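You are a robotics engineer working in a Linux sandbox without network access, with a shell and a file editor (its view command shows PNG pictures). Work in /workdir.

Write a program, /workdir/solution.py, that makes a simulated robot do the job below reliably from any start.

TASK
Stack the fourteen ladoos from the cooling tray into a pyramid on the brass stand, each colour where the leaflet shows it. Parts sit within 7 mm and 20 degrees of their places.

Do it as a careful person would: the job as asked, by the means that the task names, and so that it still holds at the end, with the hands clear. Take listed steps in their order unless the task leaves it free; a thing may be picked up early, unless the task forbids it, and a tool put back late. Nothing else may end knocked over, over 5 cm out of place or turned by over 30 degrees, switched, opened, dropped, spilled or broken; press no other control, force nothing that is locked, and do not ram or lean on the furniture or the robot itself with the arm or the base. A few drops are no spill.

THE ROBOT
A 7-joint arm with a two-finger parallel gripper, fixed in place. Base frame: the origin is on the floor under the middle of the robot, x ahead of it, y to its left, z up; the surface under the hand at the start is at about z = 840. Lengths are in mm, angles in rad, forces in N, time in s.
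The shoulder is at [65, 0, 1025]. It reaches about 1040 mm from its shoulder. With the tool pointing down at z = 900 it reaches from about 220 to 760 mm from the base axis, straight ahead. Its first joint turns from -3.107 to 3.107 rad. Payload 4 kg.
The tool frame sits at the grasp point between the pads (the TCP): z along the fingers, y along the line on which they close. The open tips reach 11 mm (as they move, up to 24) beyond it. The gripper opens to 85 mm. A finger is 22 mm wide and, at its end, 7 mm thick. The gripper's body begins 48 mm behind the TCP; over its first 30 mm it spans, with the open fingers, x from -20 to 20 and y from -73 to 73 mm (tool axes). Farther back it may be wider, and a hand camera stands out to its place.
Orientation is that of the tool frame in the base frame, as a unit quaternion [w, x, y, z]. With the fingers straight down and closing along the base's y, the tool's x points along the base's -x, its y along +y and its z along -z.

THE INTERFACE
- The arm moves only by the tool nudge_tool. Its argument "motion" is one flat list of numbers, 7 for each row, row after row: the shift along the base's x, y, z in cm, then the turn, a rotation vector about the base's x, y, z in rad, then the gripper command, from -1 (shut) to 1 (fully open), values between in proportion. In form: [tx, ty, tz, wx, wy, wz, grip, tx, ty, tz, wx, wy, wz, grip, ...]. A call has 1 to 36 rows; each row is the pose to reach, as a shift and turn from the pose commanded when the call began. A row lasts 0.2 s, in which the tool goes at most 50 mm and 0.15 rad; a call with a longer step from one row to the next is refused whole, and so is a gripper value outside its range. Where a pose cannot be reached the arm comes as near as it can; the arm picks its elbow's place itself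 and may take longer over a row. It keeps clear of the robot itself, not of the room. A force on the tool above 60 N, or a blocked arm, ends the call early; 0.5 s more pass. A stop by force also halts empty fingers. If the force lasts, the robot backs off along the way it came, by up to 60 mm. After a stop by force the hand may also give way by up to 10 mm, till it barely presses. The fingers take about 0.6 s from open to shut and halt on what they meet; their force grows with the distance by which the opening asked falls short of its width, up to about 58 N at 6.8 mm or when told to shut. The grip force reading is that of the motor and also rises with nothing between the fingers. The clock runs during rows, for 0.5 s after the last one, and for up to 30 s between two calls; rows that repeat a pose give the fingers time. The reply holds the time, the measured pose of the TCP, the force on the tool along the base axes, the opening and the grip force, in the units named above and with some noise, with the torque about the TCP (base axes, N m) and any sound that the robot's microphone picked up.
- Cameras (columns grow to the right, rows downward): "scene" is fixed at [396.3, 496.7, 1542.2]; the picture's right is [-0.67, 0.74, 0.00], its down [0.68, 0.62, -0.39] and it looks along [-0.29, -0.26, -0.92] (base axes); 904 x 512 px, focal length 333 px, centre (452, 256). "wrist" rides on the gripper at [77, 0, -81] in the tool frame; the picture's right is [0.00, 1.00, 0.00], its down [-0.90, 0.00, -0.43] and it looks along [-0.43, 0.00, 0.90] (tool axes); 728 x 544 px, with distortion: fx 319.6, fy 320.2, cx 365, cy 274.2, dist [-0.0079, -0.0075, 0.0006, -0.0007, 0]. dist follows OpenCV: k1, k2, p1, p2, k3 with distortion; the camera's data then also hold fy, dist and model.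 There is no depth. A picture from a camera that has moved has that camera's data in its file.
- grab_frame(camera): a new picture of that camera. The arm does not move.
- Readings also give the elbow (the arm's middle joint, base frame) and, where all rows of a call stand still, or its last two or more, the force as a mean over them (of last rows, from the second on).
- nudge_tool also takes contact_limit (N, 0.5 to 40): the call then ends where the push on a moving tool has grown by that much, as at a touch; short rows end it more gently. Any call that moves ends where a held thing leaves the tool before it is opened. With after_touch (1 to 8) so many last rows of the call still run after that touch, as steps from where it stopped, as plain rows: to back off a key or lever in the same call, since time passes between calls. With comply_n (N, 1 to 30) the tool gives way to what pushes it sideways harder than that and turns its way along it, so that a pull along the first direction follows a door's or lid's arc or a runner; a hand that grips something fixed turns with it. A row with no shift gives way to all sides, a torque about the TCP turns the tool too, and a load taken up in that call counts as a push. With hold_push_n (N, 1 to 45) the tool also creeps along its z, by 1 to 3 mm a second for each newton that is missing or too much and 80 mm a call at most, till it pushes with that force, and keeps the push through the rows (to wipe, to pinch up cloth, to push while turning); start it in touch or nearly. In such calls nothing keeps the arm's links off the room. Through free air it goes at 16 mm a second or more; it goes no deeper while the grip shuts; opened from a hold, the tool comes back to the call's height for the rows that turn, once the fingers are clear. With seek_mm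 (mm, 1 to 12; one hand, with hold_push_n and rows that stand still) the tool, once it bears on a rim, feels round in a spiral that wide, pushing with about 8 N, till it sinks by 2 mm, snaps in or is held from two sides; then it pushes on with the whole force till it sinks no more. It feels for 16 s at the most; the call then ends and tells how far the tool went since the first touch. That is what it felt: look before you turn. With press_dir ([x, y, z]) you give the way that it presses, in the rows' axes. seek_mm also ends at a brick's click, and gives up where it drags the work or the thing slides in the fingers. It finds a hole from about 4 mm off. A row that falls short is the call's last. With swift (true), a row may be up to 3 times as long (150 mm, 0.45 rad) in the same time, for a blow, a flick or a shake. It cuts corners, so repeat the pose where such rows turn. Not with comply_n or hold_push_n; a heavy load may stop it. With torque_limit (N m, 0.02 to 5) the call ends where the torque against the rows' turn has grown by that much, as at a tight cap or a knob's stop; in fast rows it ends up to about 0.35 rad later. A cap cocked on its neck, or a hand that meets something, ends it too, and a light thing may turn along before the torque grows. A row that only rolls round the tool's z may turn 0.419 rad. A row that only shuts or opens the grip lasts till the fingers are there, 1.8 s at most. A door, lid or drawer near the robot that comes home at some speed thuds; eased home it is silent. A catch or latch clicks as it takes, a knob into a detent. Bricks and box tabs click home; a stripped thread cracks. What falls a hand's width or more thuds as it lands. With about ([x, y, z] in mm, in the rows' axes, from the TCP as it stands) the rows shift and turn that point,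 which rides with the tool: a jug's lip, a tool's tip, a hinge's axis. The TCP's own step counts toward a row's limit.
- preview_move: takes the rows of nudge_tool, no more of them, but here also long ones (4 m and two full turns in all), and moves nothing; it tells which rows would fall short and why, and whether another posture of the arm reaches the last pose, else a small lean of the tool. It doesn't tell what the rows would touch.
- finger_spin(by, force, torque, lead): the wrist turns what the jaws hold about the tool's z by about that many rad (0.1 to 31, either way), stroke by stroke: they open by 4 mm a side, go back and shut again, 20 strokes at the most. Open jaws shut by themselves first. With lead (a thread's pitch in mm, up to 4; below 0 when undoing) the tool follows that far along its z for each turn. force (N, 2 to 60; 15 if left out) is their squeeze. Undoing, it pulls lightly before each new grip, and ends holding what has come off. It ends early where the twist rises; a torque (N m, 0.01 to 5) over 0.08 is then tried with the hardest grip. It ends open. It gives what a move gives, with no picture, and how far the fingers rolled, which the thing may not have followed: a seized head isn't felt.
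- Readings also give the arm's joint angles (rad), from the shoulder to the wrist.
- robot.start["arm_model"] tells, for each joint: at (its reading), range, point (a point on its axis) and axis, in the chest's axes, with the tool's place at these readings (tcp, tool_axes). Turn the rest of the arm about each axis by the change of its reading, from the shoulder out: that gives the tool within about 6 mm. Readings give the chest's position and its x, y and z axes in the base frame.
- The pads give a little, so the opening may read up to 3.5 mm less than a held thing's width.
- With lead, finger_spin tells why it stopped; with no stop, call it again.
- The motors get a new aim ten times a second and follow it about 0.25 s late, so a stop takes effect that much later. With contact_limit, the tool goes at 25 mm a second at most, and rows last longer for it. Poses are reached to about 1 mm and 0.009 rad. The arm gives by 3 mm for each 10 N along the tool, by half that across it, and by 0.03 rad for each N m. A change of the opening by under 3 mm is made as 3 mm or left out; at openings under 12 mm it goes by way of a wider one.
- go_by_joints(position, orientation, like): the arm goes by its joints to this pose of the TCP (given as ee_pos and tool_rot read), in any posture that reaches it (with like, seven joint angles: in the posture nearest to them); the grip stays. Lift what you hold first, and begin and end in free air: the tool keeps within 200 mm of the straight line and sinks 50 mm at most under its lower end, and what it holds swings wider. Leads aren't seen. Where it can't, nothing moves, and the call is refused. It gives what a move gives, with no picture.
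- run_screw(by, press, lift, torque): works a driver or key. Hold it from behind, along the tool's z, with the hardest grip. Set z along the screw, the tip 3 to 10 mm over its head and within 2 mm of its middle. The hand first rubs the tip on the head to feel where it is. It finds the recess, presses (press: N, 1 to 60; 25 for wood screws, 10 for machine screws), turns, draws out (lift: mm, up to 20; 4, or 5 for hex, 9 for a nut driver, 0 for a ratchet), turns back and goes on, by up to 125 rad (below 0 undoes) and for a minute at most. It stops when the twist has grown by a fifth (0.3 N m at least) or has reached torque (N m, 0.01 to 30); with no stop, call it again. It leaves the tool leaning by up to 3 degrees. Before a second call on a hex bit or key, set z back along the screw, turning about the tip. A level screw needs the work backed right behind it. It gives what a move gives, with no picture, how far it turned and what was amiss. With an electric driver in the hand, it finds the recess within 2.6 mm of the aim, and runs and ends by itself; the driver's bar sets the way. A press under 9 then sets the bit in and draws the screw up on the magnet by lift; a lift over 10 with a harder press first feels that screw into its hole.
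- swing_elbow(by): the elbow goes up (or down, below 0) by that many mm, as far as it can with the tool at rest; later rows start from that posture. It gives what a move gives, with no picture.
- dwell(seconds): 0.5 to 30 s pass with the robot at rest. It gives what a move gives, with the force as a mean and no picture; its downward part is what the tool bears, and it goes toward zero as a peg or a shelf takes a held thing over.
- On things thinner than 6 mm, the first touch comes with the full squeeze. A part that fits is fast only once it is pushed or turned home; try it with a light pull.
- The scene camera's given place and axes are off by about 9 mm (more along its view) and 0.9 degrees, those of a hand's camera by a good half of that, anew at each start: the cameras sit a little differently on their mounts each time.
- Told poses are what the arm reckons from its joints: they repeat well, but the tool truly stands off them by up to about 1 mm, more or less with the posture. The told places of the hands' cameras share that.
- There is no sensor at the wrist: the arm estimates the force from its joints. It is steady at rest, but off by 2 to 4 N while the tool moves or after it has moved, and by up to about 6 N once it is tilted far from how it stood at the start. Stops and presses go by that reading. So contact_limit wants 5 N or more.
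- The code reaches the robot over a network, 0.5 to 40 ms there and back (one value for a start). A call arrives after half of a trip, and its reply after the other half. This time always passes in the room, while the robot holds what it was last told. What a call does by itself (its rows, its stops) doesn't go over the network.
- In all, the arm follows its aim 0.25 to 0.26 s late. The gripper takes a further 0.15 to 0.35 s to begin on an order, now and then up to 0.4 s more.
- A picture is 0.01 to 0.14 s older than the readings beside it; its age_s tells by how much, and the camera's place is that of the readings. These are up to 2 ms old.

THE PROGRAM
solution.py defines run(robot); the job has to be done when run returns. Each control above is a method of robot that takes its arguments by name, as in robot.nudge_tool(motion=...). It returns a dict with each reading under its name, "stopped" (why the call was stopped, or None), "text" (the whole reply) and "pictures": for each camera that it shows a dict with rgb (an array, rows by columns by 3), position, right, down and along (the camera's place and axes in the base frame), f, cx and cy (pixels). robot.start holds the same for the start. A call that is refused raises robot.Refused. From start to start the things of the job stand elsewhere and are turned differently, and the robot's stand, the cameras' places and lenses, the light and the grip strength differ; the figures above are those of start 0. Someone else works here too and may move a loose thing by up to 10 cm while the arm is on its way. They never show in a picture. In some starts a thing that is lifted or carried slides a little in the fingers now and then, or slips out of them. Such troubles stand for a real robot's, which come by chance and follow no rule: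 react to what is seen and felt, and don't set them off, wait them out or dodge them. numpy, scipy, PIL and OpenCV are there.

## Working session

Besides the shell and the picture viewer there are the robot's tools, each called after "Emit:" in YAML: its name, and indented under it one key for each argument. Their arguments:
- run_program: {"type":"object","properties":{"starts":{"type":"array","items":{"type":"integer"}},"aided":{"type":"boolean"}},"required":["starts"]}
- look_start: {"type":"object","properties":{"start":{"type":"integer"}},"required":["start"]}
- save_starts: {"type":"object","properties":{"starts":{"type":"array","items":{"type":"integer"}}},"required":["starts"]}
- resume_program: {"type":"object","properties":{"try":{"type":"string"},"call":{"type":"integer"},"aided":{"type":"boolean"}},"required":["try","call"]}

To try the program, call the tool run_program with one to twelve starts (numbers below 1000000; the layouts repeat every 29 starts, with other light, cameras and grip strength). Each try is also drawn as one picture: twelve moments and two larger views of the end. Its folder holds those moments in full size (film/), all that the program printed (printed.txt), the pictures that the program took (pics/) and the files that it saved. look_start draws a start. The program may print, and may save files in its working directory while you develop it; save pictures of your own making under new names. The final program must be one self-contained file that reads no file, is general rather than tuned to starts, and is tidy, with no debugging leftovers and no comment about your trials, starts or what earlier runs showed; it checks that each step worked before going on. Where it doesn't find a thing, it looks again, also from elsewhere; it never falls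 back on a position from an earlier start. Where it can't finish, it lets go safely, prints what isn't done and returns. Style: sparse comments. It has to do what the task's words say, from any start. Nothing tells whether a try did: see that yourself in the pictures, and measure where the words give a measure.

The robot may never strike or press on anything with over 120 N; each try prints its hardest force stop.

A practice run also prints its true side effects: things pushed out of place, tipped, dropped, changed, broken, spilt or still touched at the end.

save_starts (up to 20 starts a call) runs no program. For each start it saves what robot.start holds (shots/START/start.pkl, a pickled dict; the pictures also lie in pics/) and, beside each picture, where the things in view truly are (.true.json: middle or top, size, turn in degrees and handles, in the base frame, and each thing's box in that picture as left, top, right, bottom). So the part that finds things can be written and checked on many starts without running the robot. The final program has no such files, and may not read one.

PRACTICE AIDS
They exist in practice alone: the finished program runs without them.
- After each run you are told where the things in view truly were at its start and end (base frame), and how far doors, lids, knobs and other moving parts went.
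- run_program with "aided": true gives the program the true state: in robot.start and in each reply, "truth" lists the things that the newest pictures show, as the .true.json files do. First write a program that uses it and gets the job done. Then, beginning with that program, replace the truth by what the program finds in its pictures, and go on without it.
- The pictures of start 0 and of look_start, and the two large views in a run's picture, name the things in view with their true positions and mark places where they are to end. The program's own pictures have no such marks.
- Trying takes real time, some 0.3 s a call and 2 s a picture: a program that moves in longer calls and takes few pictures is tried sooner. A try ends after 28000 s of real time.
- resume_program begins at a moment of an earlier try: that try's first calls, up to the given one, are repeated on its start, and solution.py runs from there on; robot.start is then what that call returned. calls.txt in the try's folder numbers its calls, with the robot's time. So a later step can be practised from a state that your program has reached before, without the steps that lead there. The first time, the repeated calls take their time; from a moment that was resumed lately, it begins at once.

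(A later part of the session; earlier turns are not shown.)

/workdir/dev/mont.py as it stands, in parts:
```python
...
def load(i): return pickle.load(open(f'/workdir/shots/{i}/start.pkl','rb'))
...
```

View /workdir/dev/m_scene1.png

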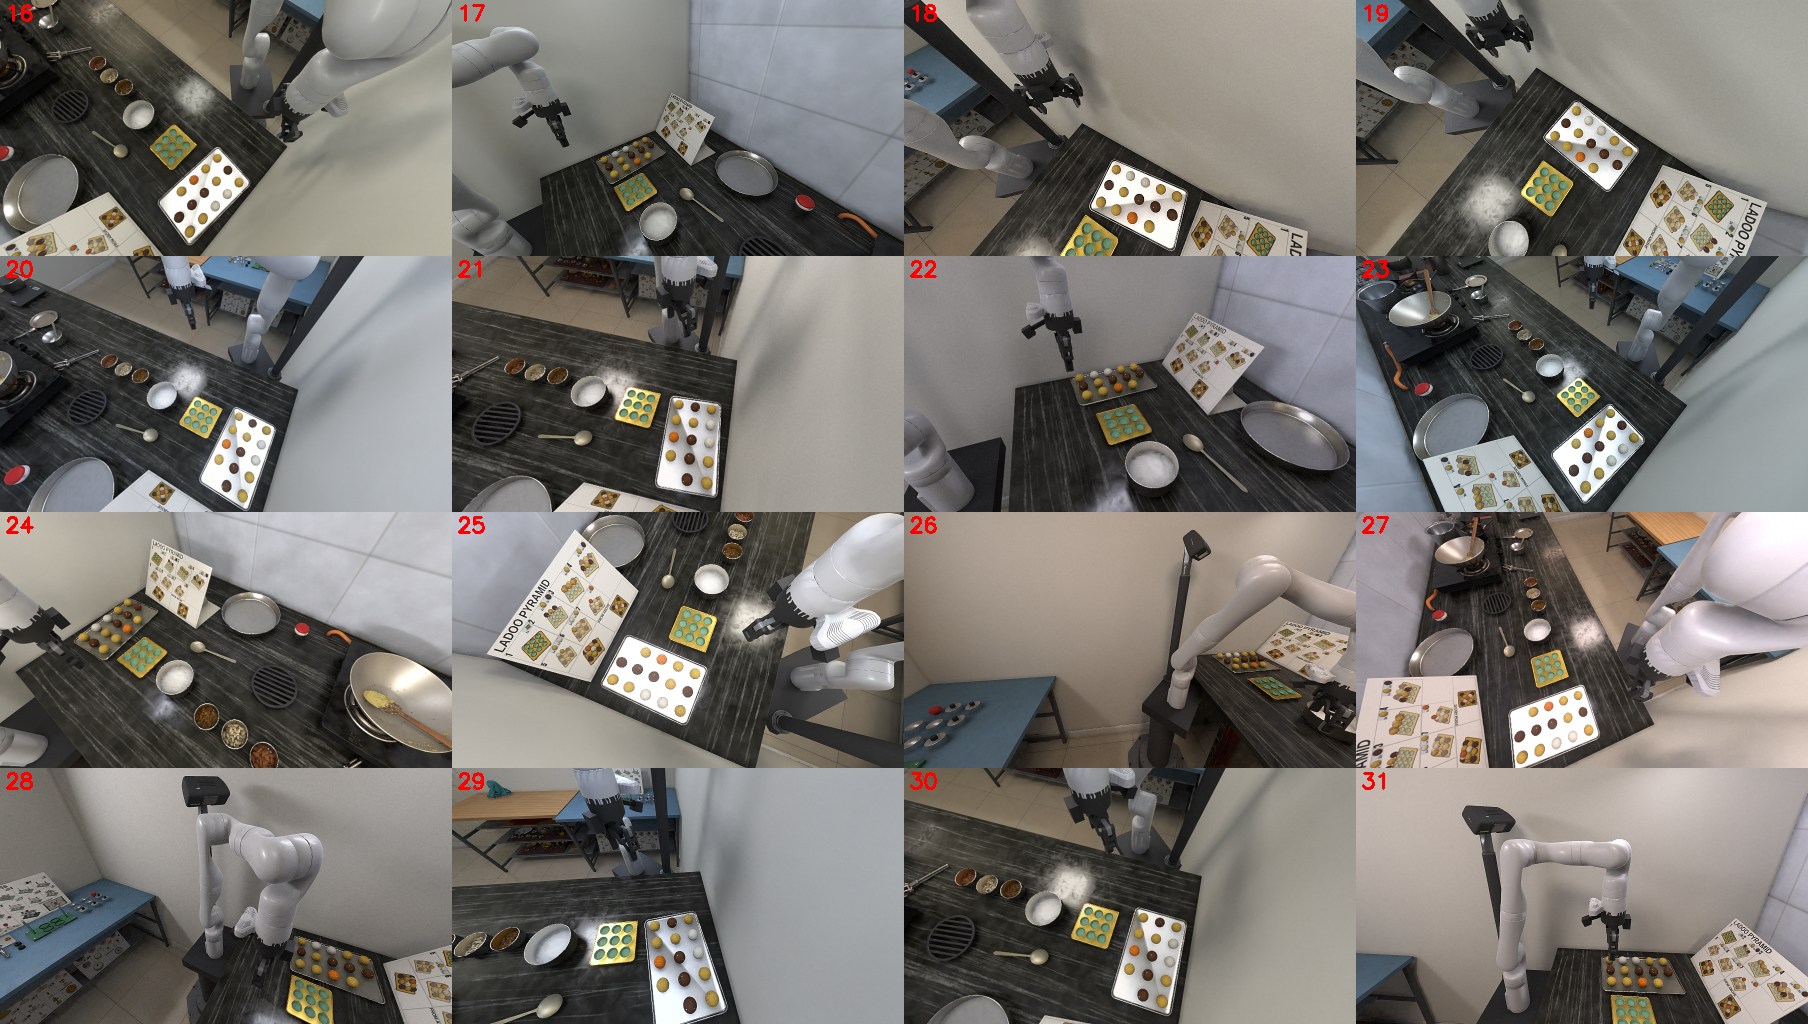

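View /workdir/dev/leaf.png

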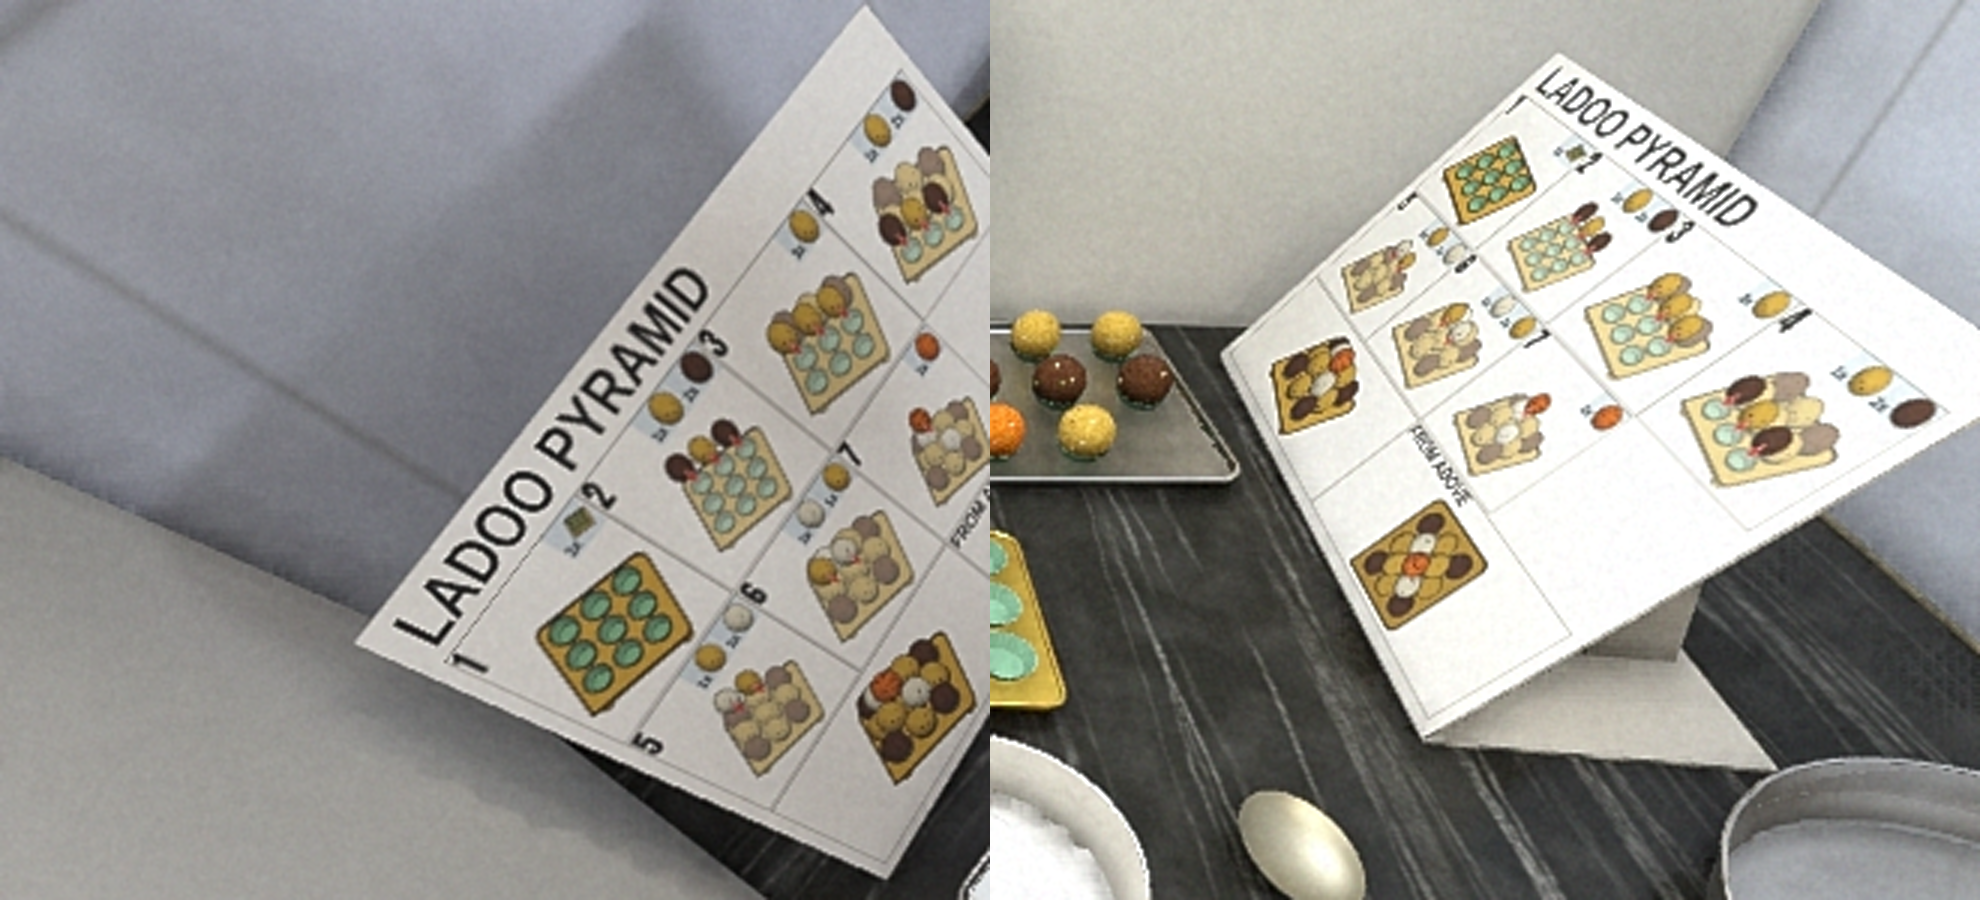

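```bash
cd /workdir; cat > dev/lib.py <<'E'
import numpy as np, cv2, pickle, time
from scipy.spatial.transform import Rotation as Rot
DOWN=np.diag([-1.,1,-1])
def quat(q): return Rot.from_quat([q[1],q[2],q[3],q[0]]).as_matrix()
def pose(yaw,lean=0.):
    return Rot.from_euler('z',yaw).as_matrix()@Rot.from_euler('y',-lean).as_matrix()@DOWN
class Arm:
    def __init__(s,robot):
        s.r=robot; s.last=robot.start; s.p=np.array(s.last['ee_pos'],float); s.R=quat(s.last['tool_rot']); s.g=s.last['opening']; s.n=0
    def go(s,p=None,R=None,g=None,step=40,hold=0,**kw):
        p=s.p if p is None else np.array(p,float); R=s.R if R is None else R
        if g is not None: s.g=g
        rv=Rot.from_matrix(R@s.R.T).as_rotvec(); d=p-s.p
        n=max(1,int(np.ceil(max(np.linalg.norm(d)/step,np.linalg.norm(rv)/.13))))
        rows=[]
        for k in list(range(1,n+1))+[n]*hold: rows+=list(d*k/n/10)+list(rv*k/n)+[min(1,s.g/42.5-1)]
        s.last=s.r.nudge_tool(motion=[float(x) for x in rows],**kw); s.p=p; s.R=R
        if s.last['stopped']: print('STOP',s.last['stopped']); s.p=np.array(s.last['ee_pos'],float); s.R=quat(s.last['tool_rot'])
        return s.last
    def show(s,tag=''):
        l=s.last; print(tag,'t',l['time_s'],'cmd',s.p.round(1),'pos',l['ee_pos'],'F',l['wrist_force'],'g',round(s.g,1),'open',l['opening'],'gf',l['grasp_force'])
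    def snap(s,name,cam='wrist'):
        r=s.r.grab_frame(camera=cam); d={k:r.get(k) for k in ('ee_pos','tool_rot','opening','truth','grasp_force')}; d['pic']=dict(r['pictures'][cam])
        pickle.dump(d,open(name+'.pkl','wb')); return r
E
cat > dev/e1.py <<'E'
def run(robot):
    a=Arm(robot)
    print(robot.start.keys())
    r=a.go([500,-100,1050],pose(0)); print(r['text']); print(r.keys(), type(r['pictures']), list(r['pictures'].keys()))
    r=a.snap('a'); print(r['text']); print(r.get('truth'))
    a.go([560,-100,950],pose(0)); a.snap('b')
    a.go([480,-100,900],pose(0,0.9)); a.snap('b2')
    a.go([500,-100,1000],pose(0))
    a.go([620,150,1020],pose(0)); a.snap('c')
    a.go([760,130,1040],pose(0,0.6)); a.snap('d')
    a.go([800,130,1060],pose(0,0.6)); a.snap('d2')
    a.go([600,0,1020],pose(0))
    for g in (85,70,60,55,50,46,43,40,37,30,20,0):
        a.go(g=g,hold=4); a.show(); a.snap('g%d'%g)
E
cat dev/lib.py dev/e1.py > solution.py
```

```text
(no output)
```

Emit:
run_program:
  starts: [7]
  aided: true

```text
start 7: the program ran to its end; ended at 41 s after 38 calls; force stops 0; side effects: none; picture: runs/004_start7/film.png
truly, at the start (base frame, mm): date and nut ladoo middle [699.0, 162.0, 864.0], turned 54.0 degrees; almond besan ladoo middle [695.0, 232.0, 864.0], turned -56.0 degrees; date and nut ladoo middle [767.0, 165.0, 864.0], turned 15.0 degrees; almond besan ladoo middle [499.0, 81.0, 864.0], turned -162.0 degrees; almond besan ladoo middle [763.0, 235.0, 864.0], turned 20.0 degrees; almond besan ladoo middle [491.0, 221.0, 864.0], turned 124.0 degrees; date and nut ladoo middle [495.0, 151.0, 864.0], turned -76.0 degrees; almond besan ladoo middle [563.0, 155.0, 864.0], turned 126.0 degrees; date and nut ladoo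 middle [631.0, 158.0, 864.0], turned -12.0 degrees; coconut rava ladoo middle [627.0, 228.0, 864.0], turned 0.0 degrees; almond besan ladoo middle [702.0, 92.0, 864.0], turned -148.0 degrees; almond besan ladoo middle [567.0, 85.0, 864.0], turned 28.0 degrees; coconut rava ladoo middle [559.0, 225.0, 864.0], turned -131.0 degrees; saffron boondi ladoo middle [635.0, 88.0, 864.0], turned 55.0 degrees; long steel cooling tray middle [631.0, 158.0, 846.0], turned -87.0 degrees; square brass sweet stand middle [550.0, -100.0, 852.0], turned -90.0 degrees
truly, at the end (base frame, mm): date and nut ladoo middle [699.0, 162.0, 864.0], turned 54.0 degrees; almond besan ladoo middle [695.0, 232.0, 864.0], turned -56.0 degrees; date and nut ladoo middle [767.0, 165.0, 864.0], turned 15.0 degrees; almond besan ladoo middle [499.0, 81.0, 864.0], turned -162.0 degrees; almond besan ladoo middle [763.0, 235.0, 864.0], turned 20.0 degrees; almond besan ladoo middle [491.0, 221.0, 864.0], turned 124.0 degrees; date and nut ladoo middle [495.0, 151.0, 864.0], turned -76.0 degrees; almond besan ladoo middle [563.0, 155.0, 864.0], turned 126.0 degrees; date and nut ladoo middle [631.0, 158.0, 864.0], turned -12.0 degrees; coconut rava ladoo middle [627.0, 228.0, 864.0], turned 0.0 degrees; almond besan ladoo middle [702.0, 92.0, 864.0], turned -148.0 degrees; almond besan ladoo middle [567.0, 85.0, 864.0], turned 28.0 degrees; coconut rava ladoo middle [559.0, 225.0, 864.0], turned -131.0 degrees; saffron boondi ladoo middle [635.0, 88.0, 864.0], turned 55.0 degrees; square brass sweet stand middle [550.0, -100.0, 852.0], turned -90.0 degrees; long steel cooling tray middle [631.0, 158.0, 846.0], turned -87.0 degrees
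ntre': [563.0, 155.0, 864.0], 'size': [40.0, 40.0, 40.0], 'yaw': 126.0, 'tilt': 79, 'foot_top_z': [832.0, 896.0]}, {'name': 'date and nut ladoo', 'centre': [631.0, 158.0, 864.0], 'size': [40.0, 40.0, 40.0], 'yaw': -12.0, 'tilt': 119, 'foot_top_z': [831.0, 897.0]}, {'name': 'coconut rava ladoo', 'centre': [627.0, 228.0, 864.0], 'size': [40.0, 40.0, 40.0], 'yaw': 0.0, 'tilt': 78, 'foot_top_z': [836.0, 891.0]}, {'name': 'almond besan ladoo', 'centre': [702.0, 92.0, 864.0], 'size': [40.0, 40.0, 40.0], 'yaw': -148.0, 'tilt': 92, 'foot_top_z': [840.0, 888.0]}, {'name': 'almond besan ladoo', 'centre': [567.0, 85.0, 864.0], 'size': [40.0, 40.0, 40.0], 'yaw': 28.0, 'tilt': 77, 'foot_top_z': [834.0, 894.0]}, {'name': 'coconut rava ladoo', 'centre': [559.0, 225.0, 864.0], 'size': [40.0, 40.0, 40.0], 'yaw': -131.0, 'tilt': 93, 'foot_top_z': [843.0, 885.0]}, {'name': 'saffron boondi ladoo', 'centre': [635.0, 88.0, 864.0], 'size': [40.0, 40.0, 40.0], 'yaw': 55.0, 'tilt': 62, 'foot_top_z': [831.0, 897.0]}, {'name': 'square brass sweet stand', 'centre': [550.0, -100.0, 852.0], 'size': [156.0, 156.0, 25.0], 'yaw': -90.0, 'tilt': 0, 'foot_top_z': [840.0, 865.0]}, {'name': 'steel sugar bowl', 'centre': [550.0, -310.0, 871.0], 'size': [140.0, 136.0, 62.0], 'yaw': -90.0, 'tilt': 0, 'foot_top_z': [840.0, 902.0]}]
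 t 21.5 cmd [ 600.    0. 1020.] pos [607.8, -1.8, 1024.3] F [3.1, 0.6, -1.1] g 85 open 85.1 gf 0.1
 t 23.4 cmd [ 600.    0. 1020.] pos [607.7, -1.5, 1024.3] F [3.4, 0.1, -1.6] g 70 open 70.4 gf 0.0
 t 25.4 cmd [ 600.    0. 1020.] pos [607.8, -1.5, 1024.3] F [3.3, 0.1, -1.7] g 60 open 60.5 gf 0.0
 t 27.1 cmd [ 600.    0. 1020.] pos [607.8, -1.5, 1024.3] F [3.4, 0.1, -1.6] g 55 open 55.2 gf 0.1
 t 29.0 cmd [ 600.    0. 1020.] pos [607.7, -1.5, 1024.3] F [3.4, 0.1, -1.5] g 50 open 50.4 gf 0.1
 t 30.8 cmd [ 600.    0. 1020.] pos [607.8, -1.5, 1024.3] F [3.5, 0.1, -1.6] g 46 open 46.5 gf 0.1
 t 32.3 cmd [ 600.    0. 1020.] pos [607.7, -1.5, 1024.3] F [3.3, 0.0, -1.6] g 43 open 43.2 gf 0.1
 t 33.8 cmd [ 600.    0. 1020.] pos [607.8, -1.5, 1024.3] F [3.4, 0.0, -1.6] g 40 open 40.5 gf 0.0
 t 35.4 cmd [ 600.    0. 1020.] pos [607.8, -1.5, 1024.3] F [3.4, 0.1, -1.6] g 37 open 37.3 gf 0.1
 t 37.3 cmd [ 600.    0. 1020.] pos [607.8, -1.5, 1024.3] F [3.4, 0.2, -1.6] g 30 open 30.4 gf 0.0
 t 39.2 cmd [ 600.    0. 1020.] pos [607.7, -1.5, 1024.3] F [3.4, 0.0, -1.6] g 20 open 20.5 gf 0.1
 t 41.2 cmd [ 600.    0. 1020.] pos [607.8, -1.5, 1024.3] F [3.4, 0.1, -1.5] g 0 open 0.0 gf 35.1
```

```bash
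cd /workdir; ls runs/004_start7 runs/004_start7/pics | head -80; cut -c1-400 runs/004_start7/printed.txt | head -40; cat runs/004_start7/calls.txt | cut -c1-200 | head -20
```

```text
runs/004_start7:
a.pkl
b.pkl
b2.pkl
c.pkl
calls.txt
d.pkl
d2.pkl
film
film.png
g0.pkl
g20.pkl
g30.pkl
g37.pkl
g40.pkl
g43.pkl
g46.pkl
g50.pkl
g55.pkl
g60.pkl
g70.pkl
g85.pkl
pics
printed.txt
solution.py

runs/004_start7/pics:
000_scene.json
000_scene.png
000_wrist.json
000_wrist.png
002_wrist.json
002_wrist.png
004_wrist.json
004_wrist.png
007_wrist.json
007_wrist.png
011_wrist.json
011_wrist.png
013_wrist.json
013_wrist.png
015_wrist.json
015_wrist.png
019_wrist.json
019_wrist.png
021_wrist.json
021_wrist.png
024_wrist.json
024_wrist.png
026_wrist.json
026_wrist.png
028_wrist.json
028_wrist.png
031_wrist.json
031_wrist.png
033_wrist.json
033_wrist.png
035_wrist.json
035_wrist.png
037_wrist.json
037_wrist.png
040_wrist.json
040_wrist.png
042_wrist.json
042_wrist.png
044_wrist.json
044_wrist.png
dict_keys(['stopped', 'text', 'time_s', 'ee_pos', 'tool_rot', 'wrist_force', 'torque', 'opening', 'grasp_force', 'joint angles', 'elbow', 'chest position', 'chest axes', 'truth', 'pictures', 'arm_model'])
time_s: 2.3
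ee_pos: [499.8, -98.7, 1048.8]
tool_rot: [0.0, 0.0, 1.0, 0.0]
wrist_force: [2.4, 1.1, -2.7]
torque: [-0.23, 0.49, 0.03]
opening: 85.1
grasp_force: 0.0
joint angles: [-0.749, 0.466, -0.836, 1.403, 0.344, 1.422, 3.058]
elbow: [191.1, -131.2, 1403.0]
joints allow a turn about the tool's z of: [6.283, -0.524]
chest position: [-0.1, 0.1, 1025.0]
chest axes: [[1.0, 0.0, 0.0], [0.0, 1.0, 0.0], [0.0, 0.0, 1.0]]
dict_keys(['stopped', 'text', 'time_s', 'ee_pos', 'tool_rot', 'wrist_force', 'torque', 'opening', 'grasp_force', 'joint angles', 'elbow', "joints allow a turn about the tool's z of", 'chest position', 'chest axes', 'truth', 'pictures']) <class 'dict'> []
taken
[{'name': 'date and nut ladoo', 'centre': [699.0, 162.0, 864.0], 'size': [40.0, 40.0, 40.0], 'yaw': 54.0, 'tilt': 94, 'foot_top_z': [834.0, 894.0]}, {'name': 'almond besan ladoo', 'centre': [695.0, 232.0, 864.0], 'size': [40.0, 40.0, 40.0], 'yaw': -56.0, 'tilt': 26, 'foot_top_z': [836.0, 892.0]}, {'name': 'date and nut ladoo', 'centre': [767.0, 165.0, 864.0], 'size': [40.0, 40.0, 40.0], 'yaw': 15.
 t 21.5 cmd [ 600.    0. 1020.] pos [607.8, -1.8, 1024.3] F [3.1, 0.6, -1.1] g 85 open 85.1 gf 0.1
 t 23.4 cmd [ 600.    0. 1020.] pos [607.7, -1.5, 1024.3] F [3.4, 0.1, -1.6] g 70 open 70.4 gf 0.0
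 t 25.4 cmd [ 600.    0. 1020.] pos [607.8, -1.5, 1024.3] F [3.3, 0.1, -1.7] g 60 open 60.5 gf 0.0
 t 27.1 cmd [ 600.    0. 1020.] pos [607.8, -1.5, 1024.3] F [3.4, 0.1, -1.6] g 55 open 55.2 gf 0.1
 t 29.0 cmd [ 600.    0. 1020.] pos [607.7, -1.5, 1024.3] F [3.4, 0.1, -1.5] g 50 open 50.4 gf 0.1
 t 30.8 cmd [ 600.    0. 1020.] pos [607.8, -1.5, 1024.3] F [3.5, 0.1, -1.6] g 46 open 46.5 gf 0.1
 t 32.3 cmd [ 600.    0. 1020.] pos [607.7, -1.5, 1024.3] F [3.3, 0.0, -1.6] g 43 open 43.2 gf 0.1
 t 33.8 cmd [ 600.    0. 1020.] pos [607.8, -1.5, 1024.3] F [3.4, 0.0, -1.6] g 40 open 40.5 gf 0.0
 t 35.4 cmd [ 600.    0. 1020.] pos [607.8, -1.5, 1024.3] F [3.4, 0.1, -1.6] g 37 open 37.3 gf 0.1
 t 37.3 cmd [ 600.    0. 1020.] pos [607.8, -1.5, 1024.3] F [3.4, 0.2, -1.6] g 30 open 30.4 gf 0.0
 t 39.2 cmd [ 600.    0. 1020.] pos [607.7, -1.5, 1024.3] F [3.4, 0.0, -1.6] g 20 open 20.5 gf 0.1
 t 41.2 cmd [ 600.    0. 1020.] pos [607.8, -1.5, 1024.3] F [3.4, 0.1, -1.5] g 0 open 0.0 gf 35.1
1 2.3 s nudge_tool
2 2.3 s grab_frame
3 4.2 s nudge_tool
4 4.2 s grab_frame
5 6.8 s nudge_tool
6 6.8 s grab_frame
7 10.5 s nudge_tool
8 13.2 s nudge_tool
9 13.2 s grab_frame
10 15.4 s nudge_tool
11 15.4 s grab_frame
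12 17.1 s nudge_tool
13 17.1 s grab_frame
14 19.2 s nudge_tool
15 21.5 s nudge_tool
16 21.5 s grab_frame
17 23.4 s nudge_tool
18 23.4 s grab_frame
19 25.4 s nudge_tool
20 25.4 s grab_frame
```

View /workdir/runs/004_start7/film.png

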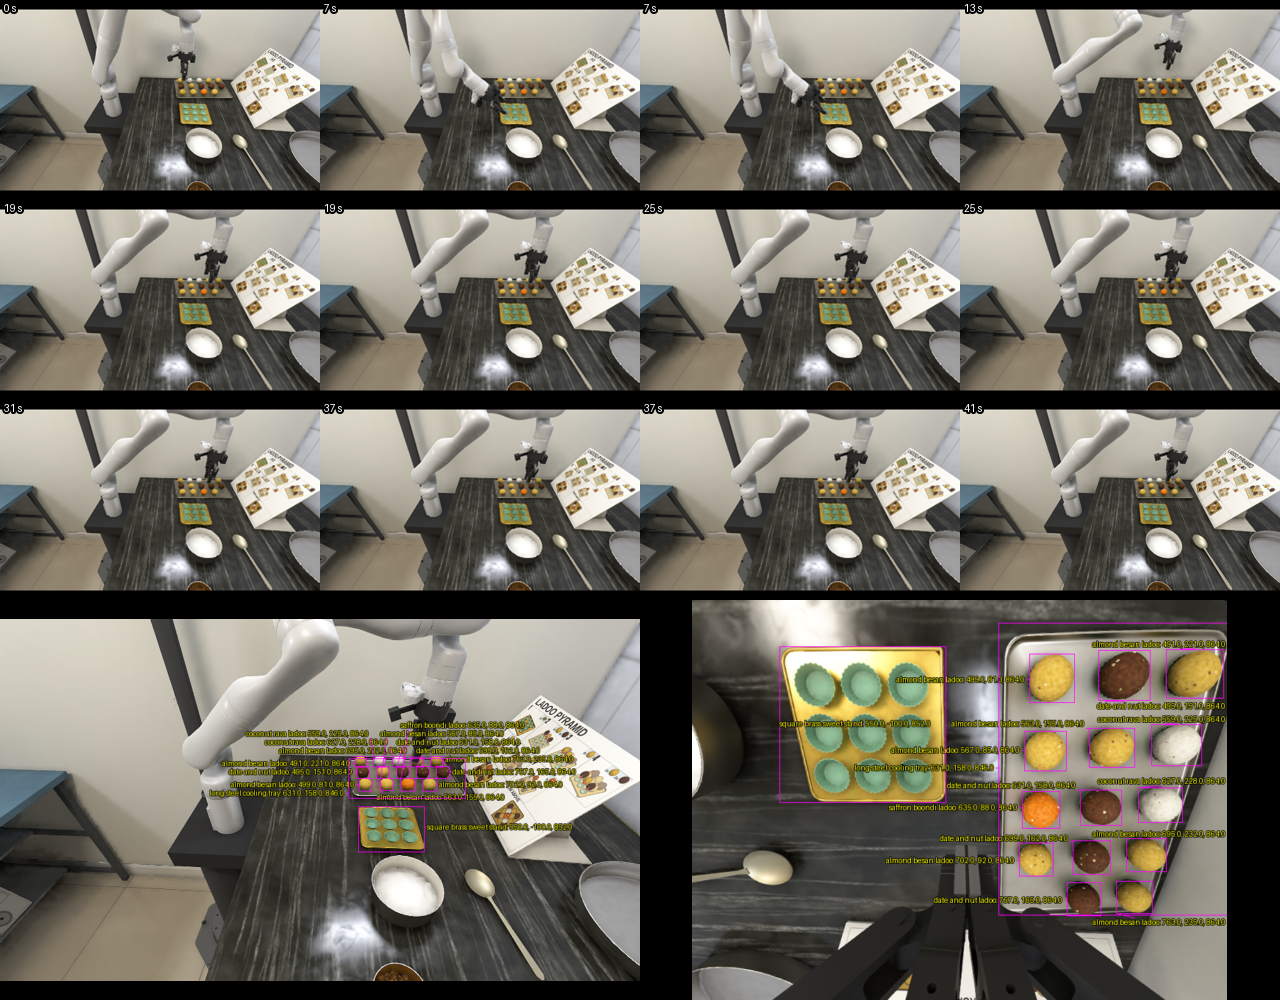

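```bash
cd /workdir; cat > dev/sheet.py <<'E'
import sys,pickle,numpy as np,cv2
from PIL import Image
out,nc,sc=sys.argv[1],int(sys.argv[2]),float(sys.argv[3]); ims=[]
for f in sys.argv[4:]:
    im=pickle.load(open(f,'rb'))['pic']['rgb'] if f.endswith('pkl') else np.array(Image.open(f).convert('RGB'))
    im=cv2.resize(im,None,fx=sc,fy=sc,interpolation=cv2.INTER_AREA if sc<1 else cv2.INTER_CUBIC)
    if ims and im.shape!=ims[0].shape: im=cv2.resize(im,ims[0].shape[1::-1])
    cv2.putText(im,f.split('/')[-1][:-4],(4,16),0,.55,(255,0,255),2); ims.append(im)
while len(ims)%nc: ims.append(np.zeros_like(ims[0]))
Image.fromarray(np.vstack([np.hstack(ims[k:k+nc]) for k in range(0,len(ims),nc)])).save(out)
E
R=runs/004_start7; python3 dev/sheet.py dev/v.png 2 1.0 $R/b.pkl $R/b2.pkl $R/c.pkl $R/d2.pkl; python3 -c "
import pickle
for n in 'a b b2 c d d2 g85'.split():
    d=pickle.load(open('$R/'+n+'.pkl','rb')); print(n,d['ee_pos'],d['tool_rot'],{k:v for k,v in d['pic'].items() if k!='rgb'} if n=='a' else '')
"
```

```text
a None None {'position': array([ 423.1,  -98.7, 1129.9]), 'right': array([-1.4e-03,  1.0e+00, -2.0e-04]), 'down': array([0.9028, 0.0014, 0.4301]), 'along': array([ 4.301e-01,  3.000e-04, -9.028e-01]), 'f': 319.6, 'cx': 365.0, 'cy': 274.2, 'fy': 320.2, 'dist': array([-0.0079, -0.0075,  0.0006, -0.0007,  0.    ]), 'model': 'radial', 'age_s': 0.023}
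b None None 
b2 None None 
c None None 
d None None 
d2 None None 
g85 None None 
```

View /workdir/dev/v.png

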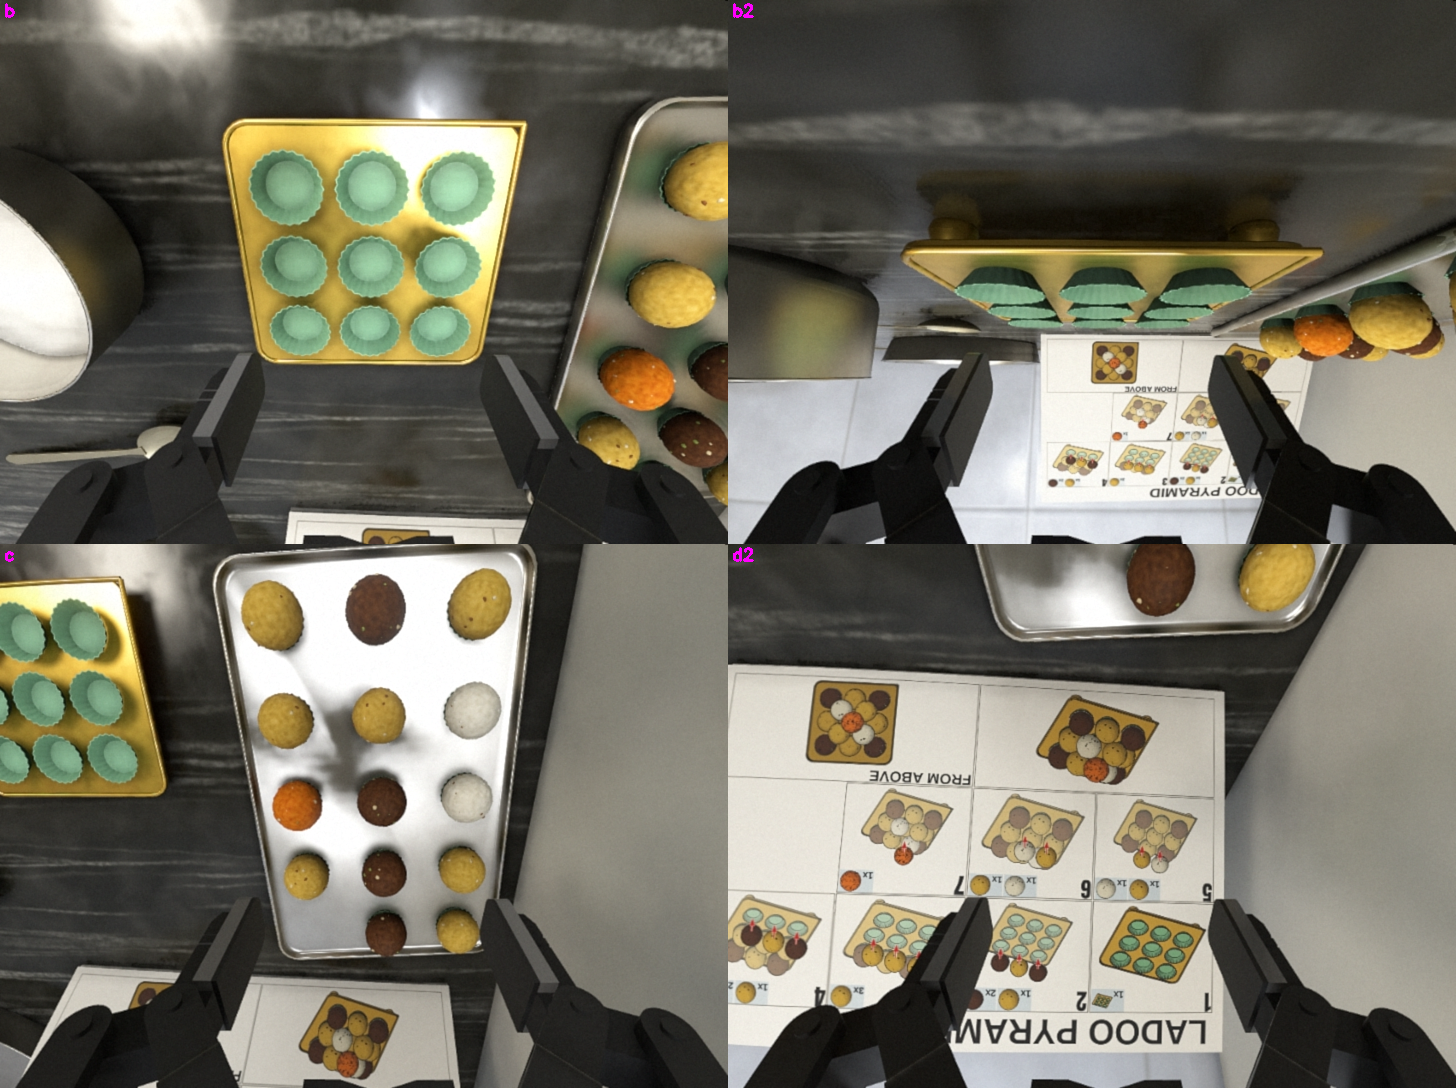

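```bash
cd /workdir; python3 -c "
import pickle,cv2,numpy as np
from PIL import Image
R='runs/004_start7/'
im=pickle.load(open(R+'d2.pkl','rb'))['pic']['rgb'][120:450,60:500][::-1,::-1]
Image.fromarray(cv2.resize(im,None,fx=3,fy=3,interpolation=cv2.INTER_CUBIC)).save('dev/v.png')
"; R=runs/004_start7; python3 dev/sheet.py dev/v2.png 3 0.7 $R/g70.pkl $R/g55.pkl $R/g46.pkl $R/g40.pkl $R/g20.pkl $R/g0.pkl
```

```text
(no output)
```

View /workdir/dev/v.png

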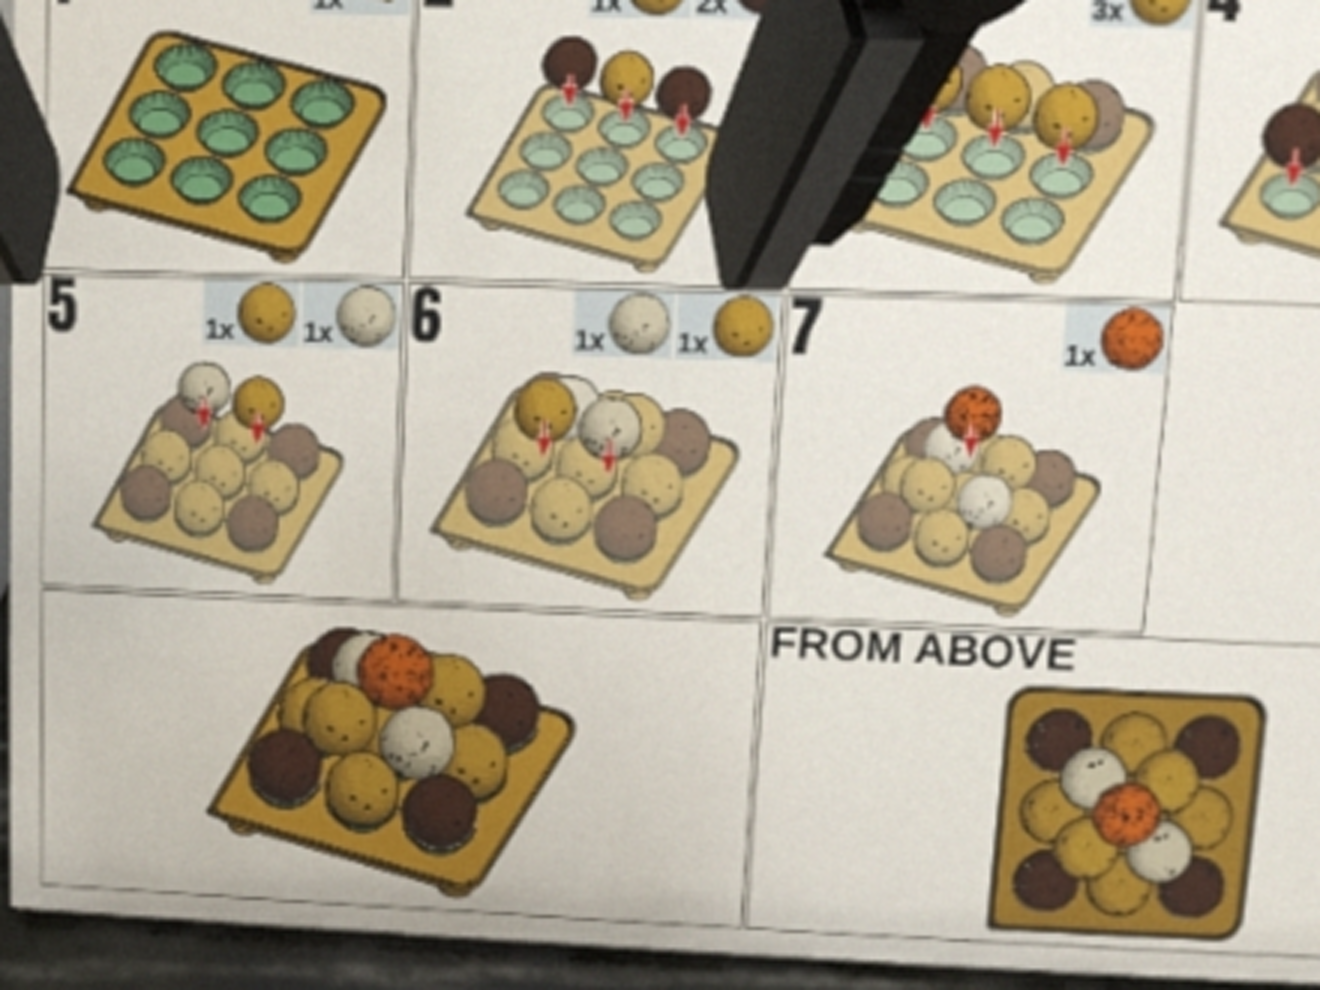

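View /workdir/dev/v2.png

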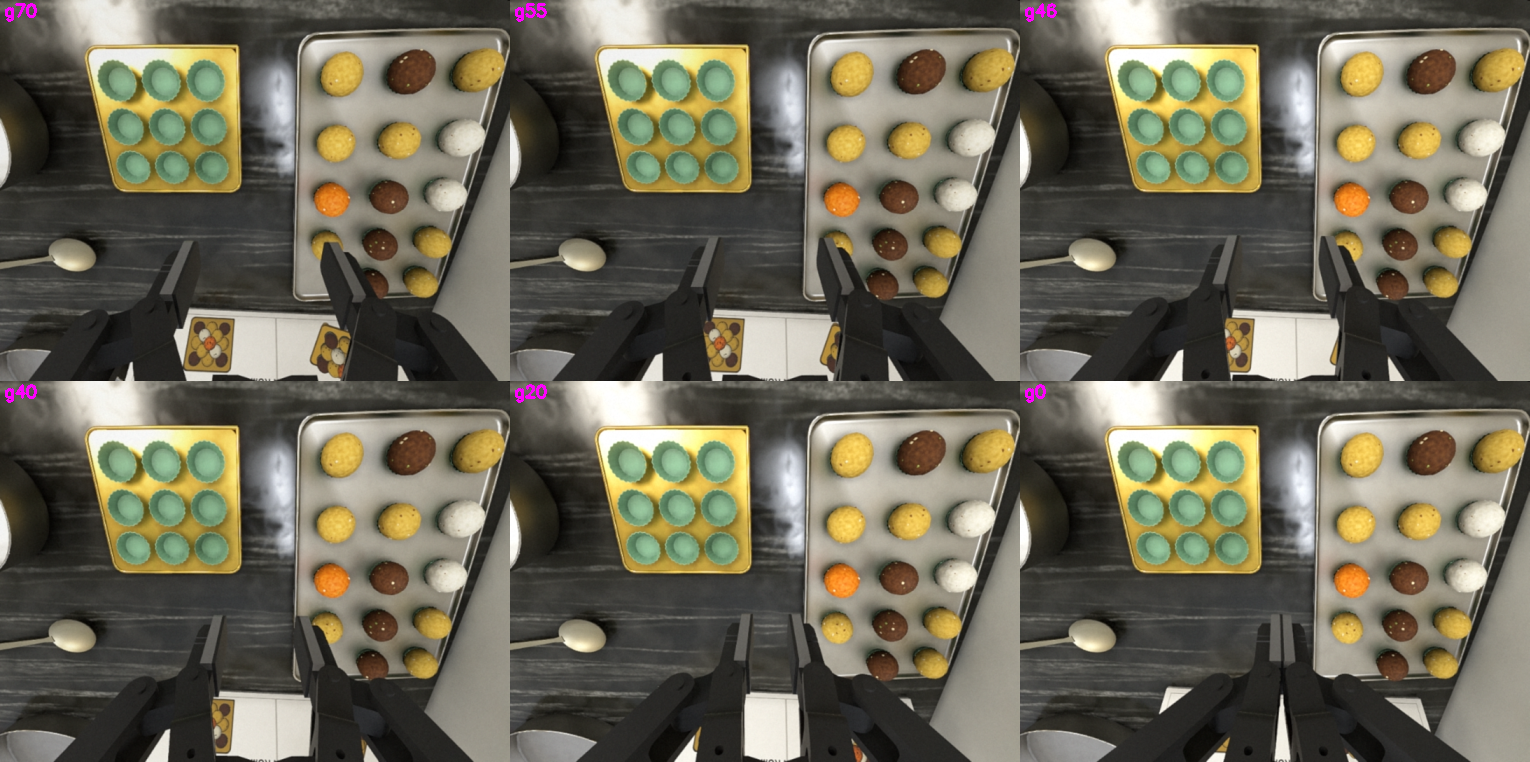

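```bash
cd /workdir; python3 - <<'E'
s=open('dev/lib.py').read()
s=s.replace("rv=Rot.from_matrix(R@s.R.T).as_rotvec(); d=p-s.p","p0=np.array(s.last['ee_pos'],float); R0=quat(s.last['tool_rot'])\n        if stay: p0,R0=p,R\n        rv=Rot.from_matrix(R@R0.T).as_rotvec(); d=p-p0")
s=s.replace("p=s.p if p is None else","stay=p is None and R is None\n        p=s.p if p is None else")
s=s.replace("d={k:r.get(k) for k in ('ee_pos','tool_rot','opening','truth','grasp_force')};","d={k:s.last.get(k) for k in ('ee_pos','tool_rot','opening','grasp_force')}; d['truth']=r.get('truth');")
open('dev/lib.py','w').write(s)
E
cat > dev/e2.py <<'E'
def near(r,p):
    t=min((t for t in r['truth'] if 'ladoo' in t['name']),key=lambda t:np.linalg.norm(np.array(t['centre'])-p)); return t['name'],t['centre'],t['size']
def run(robot):
    a=Arm(robot)
    a.go([420,-20,960],pose(0),g=40); a.show()
    a.go([420,-20,875],pose(0)); a.show()
    a.go([420,-20,875],pose(0),hold=3); a.show()
    a.go([420,-20,855],pose(0),step=2,contact_limit=5); a.show('touch'); print(a.last['text'])
    for k in range(6):
        r=robot.nudge_tool(motion=[0,0,.05,0,0,0,40/42.5-1]*3); a.last=r; a.show('up')
    a.go([420,-20,960],pose(0),g=56); a.show()
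    B=np.array([499,81,864.])
    a.go(B+[0,0,80],pose(0)); a.show(); a.snap('hover')
    a.go(B+[0,0,30],pose(0),step=20); a.show()
    a.go(B+[0,0,16],pose(0),step=10); a.show(); a.snap('at')
    for g in (42,41,40.5,40,39.5,39,38.5):
        a.go(g=47,hold=3); a.go(g=g,hold=5); a.show('grip'); print(a.last['text'].split('joint angles')[0].replace('\n',' | '))
    a.snap('grip')
    a.go(B+[0,0,76],pose(0),step=15); a.show('lift'); print(near(a.snap('lift'),B+[0,0,60]))
    S=np.array([593,-100,876.])
    a.go(S+[0,0,64],pose(0),step=30); a.show('over'); print(near(a.snap('over'),S+[0,0,50]))
    a.go(S+[0,0,22],pose(0),step=10); a.show('low'); print(near(a.snap('low'),S))
    for z in (20,18,16,14):
        a.go(S+[0,0,z],pose(0),hold=3); a.show('low')
    print(near(a.snap('low2'),S))
    a.go(g=48,hold=4); a.show('rel')
    a.go(S+[0,0,100],pose(0),step=20); print(near(a.snap('done'),S))
E
cat dev/lib.py dev/e2.py > solution.py
```

```text
(no output)
```

Emit:
run_program:
  starts: [7]
  aided: true

```text
start 7: the program ran to its end; ended at 57 s after 45 calls; force stops 0; side effects: none; picture: runs/005_start7/film.png
truly, at the start (base frame, mm): date and nut ladoo middle [699.0, 162.0, 864.0], turned 54.0 degrees; almond besan ladoo middle [695.0, 232.0, 864.0], turned -56.0 degrees; date and nut ladoo middle [767.0, 165.0, 864.0], turned 15.0 degrees; almond besan ladoo middle [499.0, 81.0, 864.0], turned -162.0 degrees; almond besan ladoo middle [763.0, 235.0, 864.0], turned 20.0 degrees; almond besan ladoo middle [491.0, 221.0, 864.0], turned 124.0 degrees; date and nut ladoo middle [495.0, 151.0, 864.0], turned -76.0 degrees; almond besan ladoo middle [563.0, 155.0, 864.0], turned 126.0 degrees; date and nut ladoo middle [631.0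, 158.0, 864.0], turned -12.0 degrees; coconut rava ladoo middle [627.0, 228.0, 864.0], turned 0.0 degrees; almond besan ladoo middle [702.0, 92.0, 864.0], turned -148.0 degrees; almond besan ladoo middle [567.0, 85.0, 864.0], turned 28.0 degrees; coconut rava ladoo middle [559.0, 225.0, 864.0], turned -131.0 degrees; saffron boondi ladoo middle [635.0, 88.0, 864.0], turned 55.0 degrees; long steel cooling tray middle [631.0, 158.0, 846.0], turned -87.0 degrees; square brass sweet stand middle [550.0, -100.0, 852.0], turned -90.0 degrees
truly, at the end (base frame, mm): date and nut ladoo middle [699.0, 162.0, 864.0], turned 54.0 degrees; almond besan ladoo middle [695.0, 232.0, 864.0], turned -56.0 degrees; date and nut ladoo middle [767.0, 165.0, 864.0], turned 15.0 degrees; almond besan ladoo middle [594.0, -100.0, 876.0], turned -161.0 degrees; almond besan ladoo middle [763.0, 235.0, 864.0], turned 20.0 degrees; almond besan ladoo middle [491.0, 221.0, 864.0], turned 124.0 degrees; date and nut ladoo middle [495.0, 151.0, 864.0], turned -76.0 degrees; almond besan ladoo middle [563.0, 155.0, 864.0], turned 126.0 degrees; date and nut ladoo middle [631.0, 158.0, 864.0], turned -12.0 degrees; coconut rava ladoo middle [627.0, 228.0, 864.0], turned 0.0 degrees; almond besan ladoo middle [702.0, 92.0, 864.0], turned -148.0 degrees; almond besan ladoo middle [567.0, 85.0, 864.0], turned 28.0 degrees; coconut rava ladoo middle [559.0, 225.0, 864.0], turned -131.0 degrees; saffron boondi ladoo middle [635.0, 88.0, 864.0], turned 55.0 degrees; square brass sweet stand middle [550.0, -100.0, 852.0], turned -90.0 degrees; steel sugar bowl middle [550.0, -310.0, 871.0], turned -90.0 degrees
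] | torque: [0.25, 0.13, 0.03] | opening: 40.7 | grasp_force: 0.0 | 
grip t 32.5 cmd [499.  81. 880.] pos [498.5, 81.0, 880.5] F [1.2, -1.3, -0.7] g 40 open 40.0 gf 0.1
time_s: 32.5 | ee_pos: [498.5, 81.0, 880.5] | tool_rot: [0.001, 0.0, 1.0, 0.004] | wrist_force: [1.2, -1.3, -0.7] | mean force: [1.28, -1.21, -0.65] | torque: [0.26, 0.14, 0.04] | opening: 40.0 | grasp_force: 0.1 | 
grip t 36.1 cmd [499.  81. 880.] pos [498.5, 81.0, 880.5] F [1.2, -1.2, -0.6] g 39.5 open 40.0 gf 0.2
time_s: 36.1 | ee_pos: [498.5, 81.0, 880.5] | tool_rot: [0.001, 0.0, 1.0, 0.004] | wrist_force: [1.2, -1.2, -0.6] | mean force: [1.27, -1.23, -0.62] | torque: [0.25, 0.14, 0.03] | opening: 40.0 | grasp_force: 0.2 | 
grip t 39.7 cmd [499.  81. 880.] pos [498.5, 81.0, 880.6] F [1.3, -1.2, -0.5] g 39 open 40.0 gf 1.4
time_s: 39.7 | ee_pos: [498.5, 81.0, 880.6] | tool_rot: [0.0, 0.0, 1.0, 0.004] | wrist_force: [1.3, -1.2, -0.5] | mean force: [1.24, -1.22, -0.55] | torque: [0.25, 0.15, 0.03] | opening: 40.0 | grasp_force: 1.4 | 
grip t 43.1 cmd [499.  81. 880.] pos [498.5, 81.0, 880.6] F [1.2, -1.2, -0.5] g 38.5 open 40.0 gf 3.3
time_s: 43.1 | ee_pos: [498.5, 81.0, 880.6] | tool_rot: [0.0, 0.0, 1.0, 0.004] | wrist_force: [1.2, -1.2, -0.5] | mean force: [1.19, -1.21, -0.47] | torque: [0.25, 0.14, 0.05] | opening: 40.0 | grasp_force: 3.3 | 
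lift t 44.5 cmd [499.  81. 940.] pos [499.6, 81.1, 939.8] F [2.0, 1.6, -2.9] g 38.5 open 40.0 gf 4.0
('almond besan ladoo', [499.0, 81.0, 923.0], [40.0, 40.0, 40.0])
over t 46.4 cmd [ 593. -100.  940.] pos [593.4, -101.1, 940.5] F [0.3, 0.2, -2.4] g 38.5 open 40.0 gf 3.7
('almond besan ladoo', [593.0, -101.0, 924.0], [40.0, 40.0, 40.0])
low t 48.0 cmd [ 593. -100.  898.] pos [592.7, -99.4, 897.8] F [0.6, -0.3, -1.6] g 38.5 open 40.0 gf 4.1
('almond besan ladoo', [593.0, -99.0, 881.0], [40.0, 40.0, 40.0])
low t 49.3 cmd [ 593. -100.  896.] pos [592.9, -99.5, 895.3] F [-0.5, -2.1, -0.7] g 38.5 open 40.0 gf 3.5
low t 50.6 cmd [ 593. -100.  894.] pos [592.9, -99.6, 894.1] F [-0.1, -2.0, -1.2] g 38.5 open 40.0 gf 3.2
low t 51.9 cmd [ 593. -100.  892.] pos [593.8, -100.5, 892.7] F [3.7, -0.6, -0.1] g 38.5 open 40.0 gf 3.8
low t 53.2 cmd [ 593. -100.  890.] pos [593.8, -99.7, 892.0] F [2.7, -1.5, 2.9] g 38.5 open 40.0 gf 3.5
('almond besan ladoo', [594.0, -100.0, 876.0], [40.0, 40.0, 40.0])
rel t 55.2 cmd [ 593. -100.  890.] pos [592.8, -99.8, 889.8] F [1.8, 0.2, 0.3] g 48 open 48.1 gf 0.0
('almond besan ladoo', [594.0, -100.0, 876.0], [40.0, 40.0, 40.0])
```

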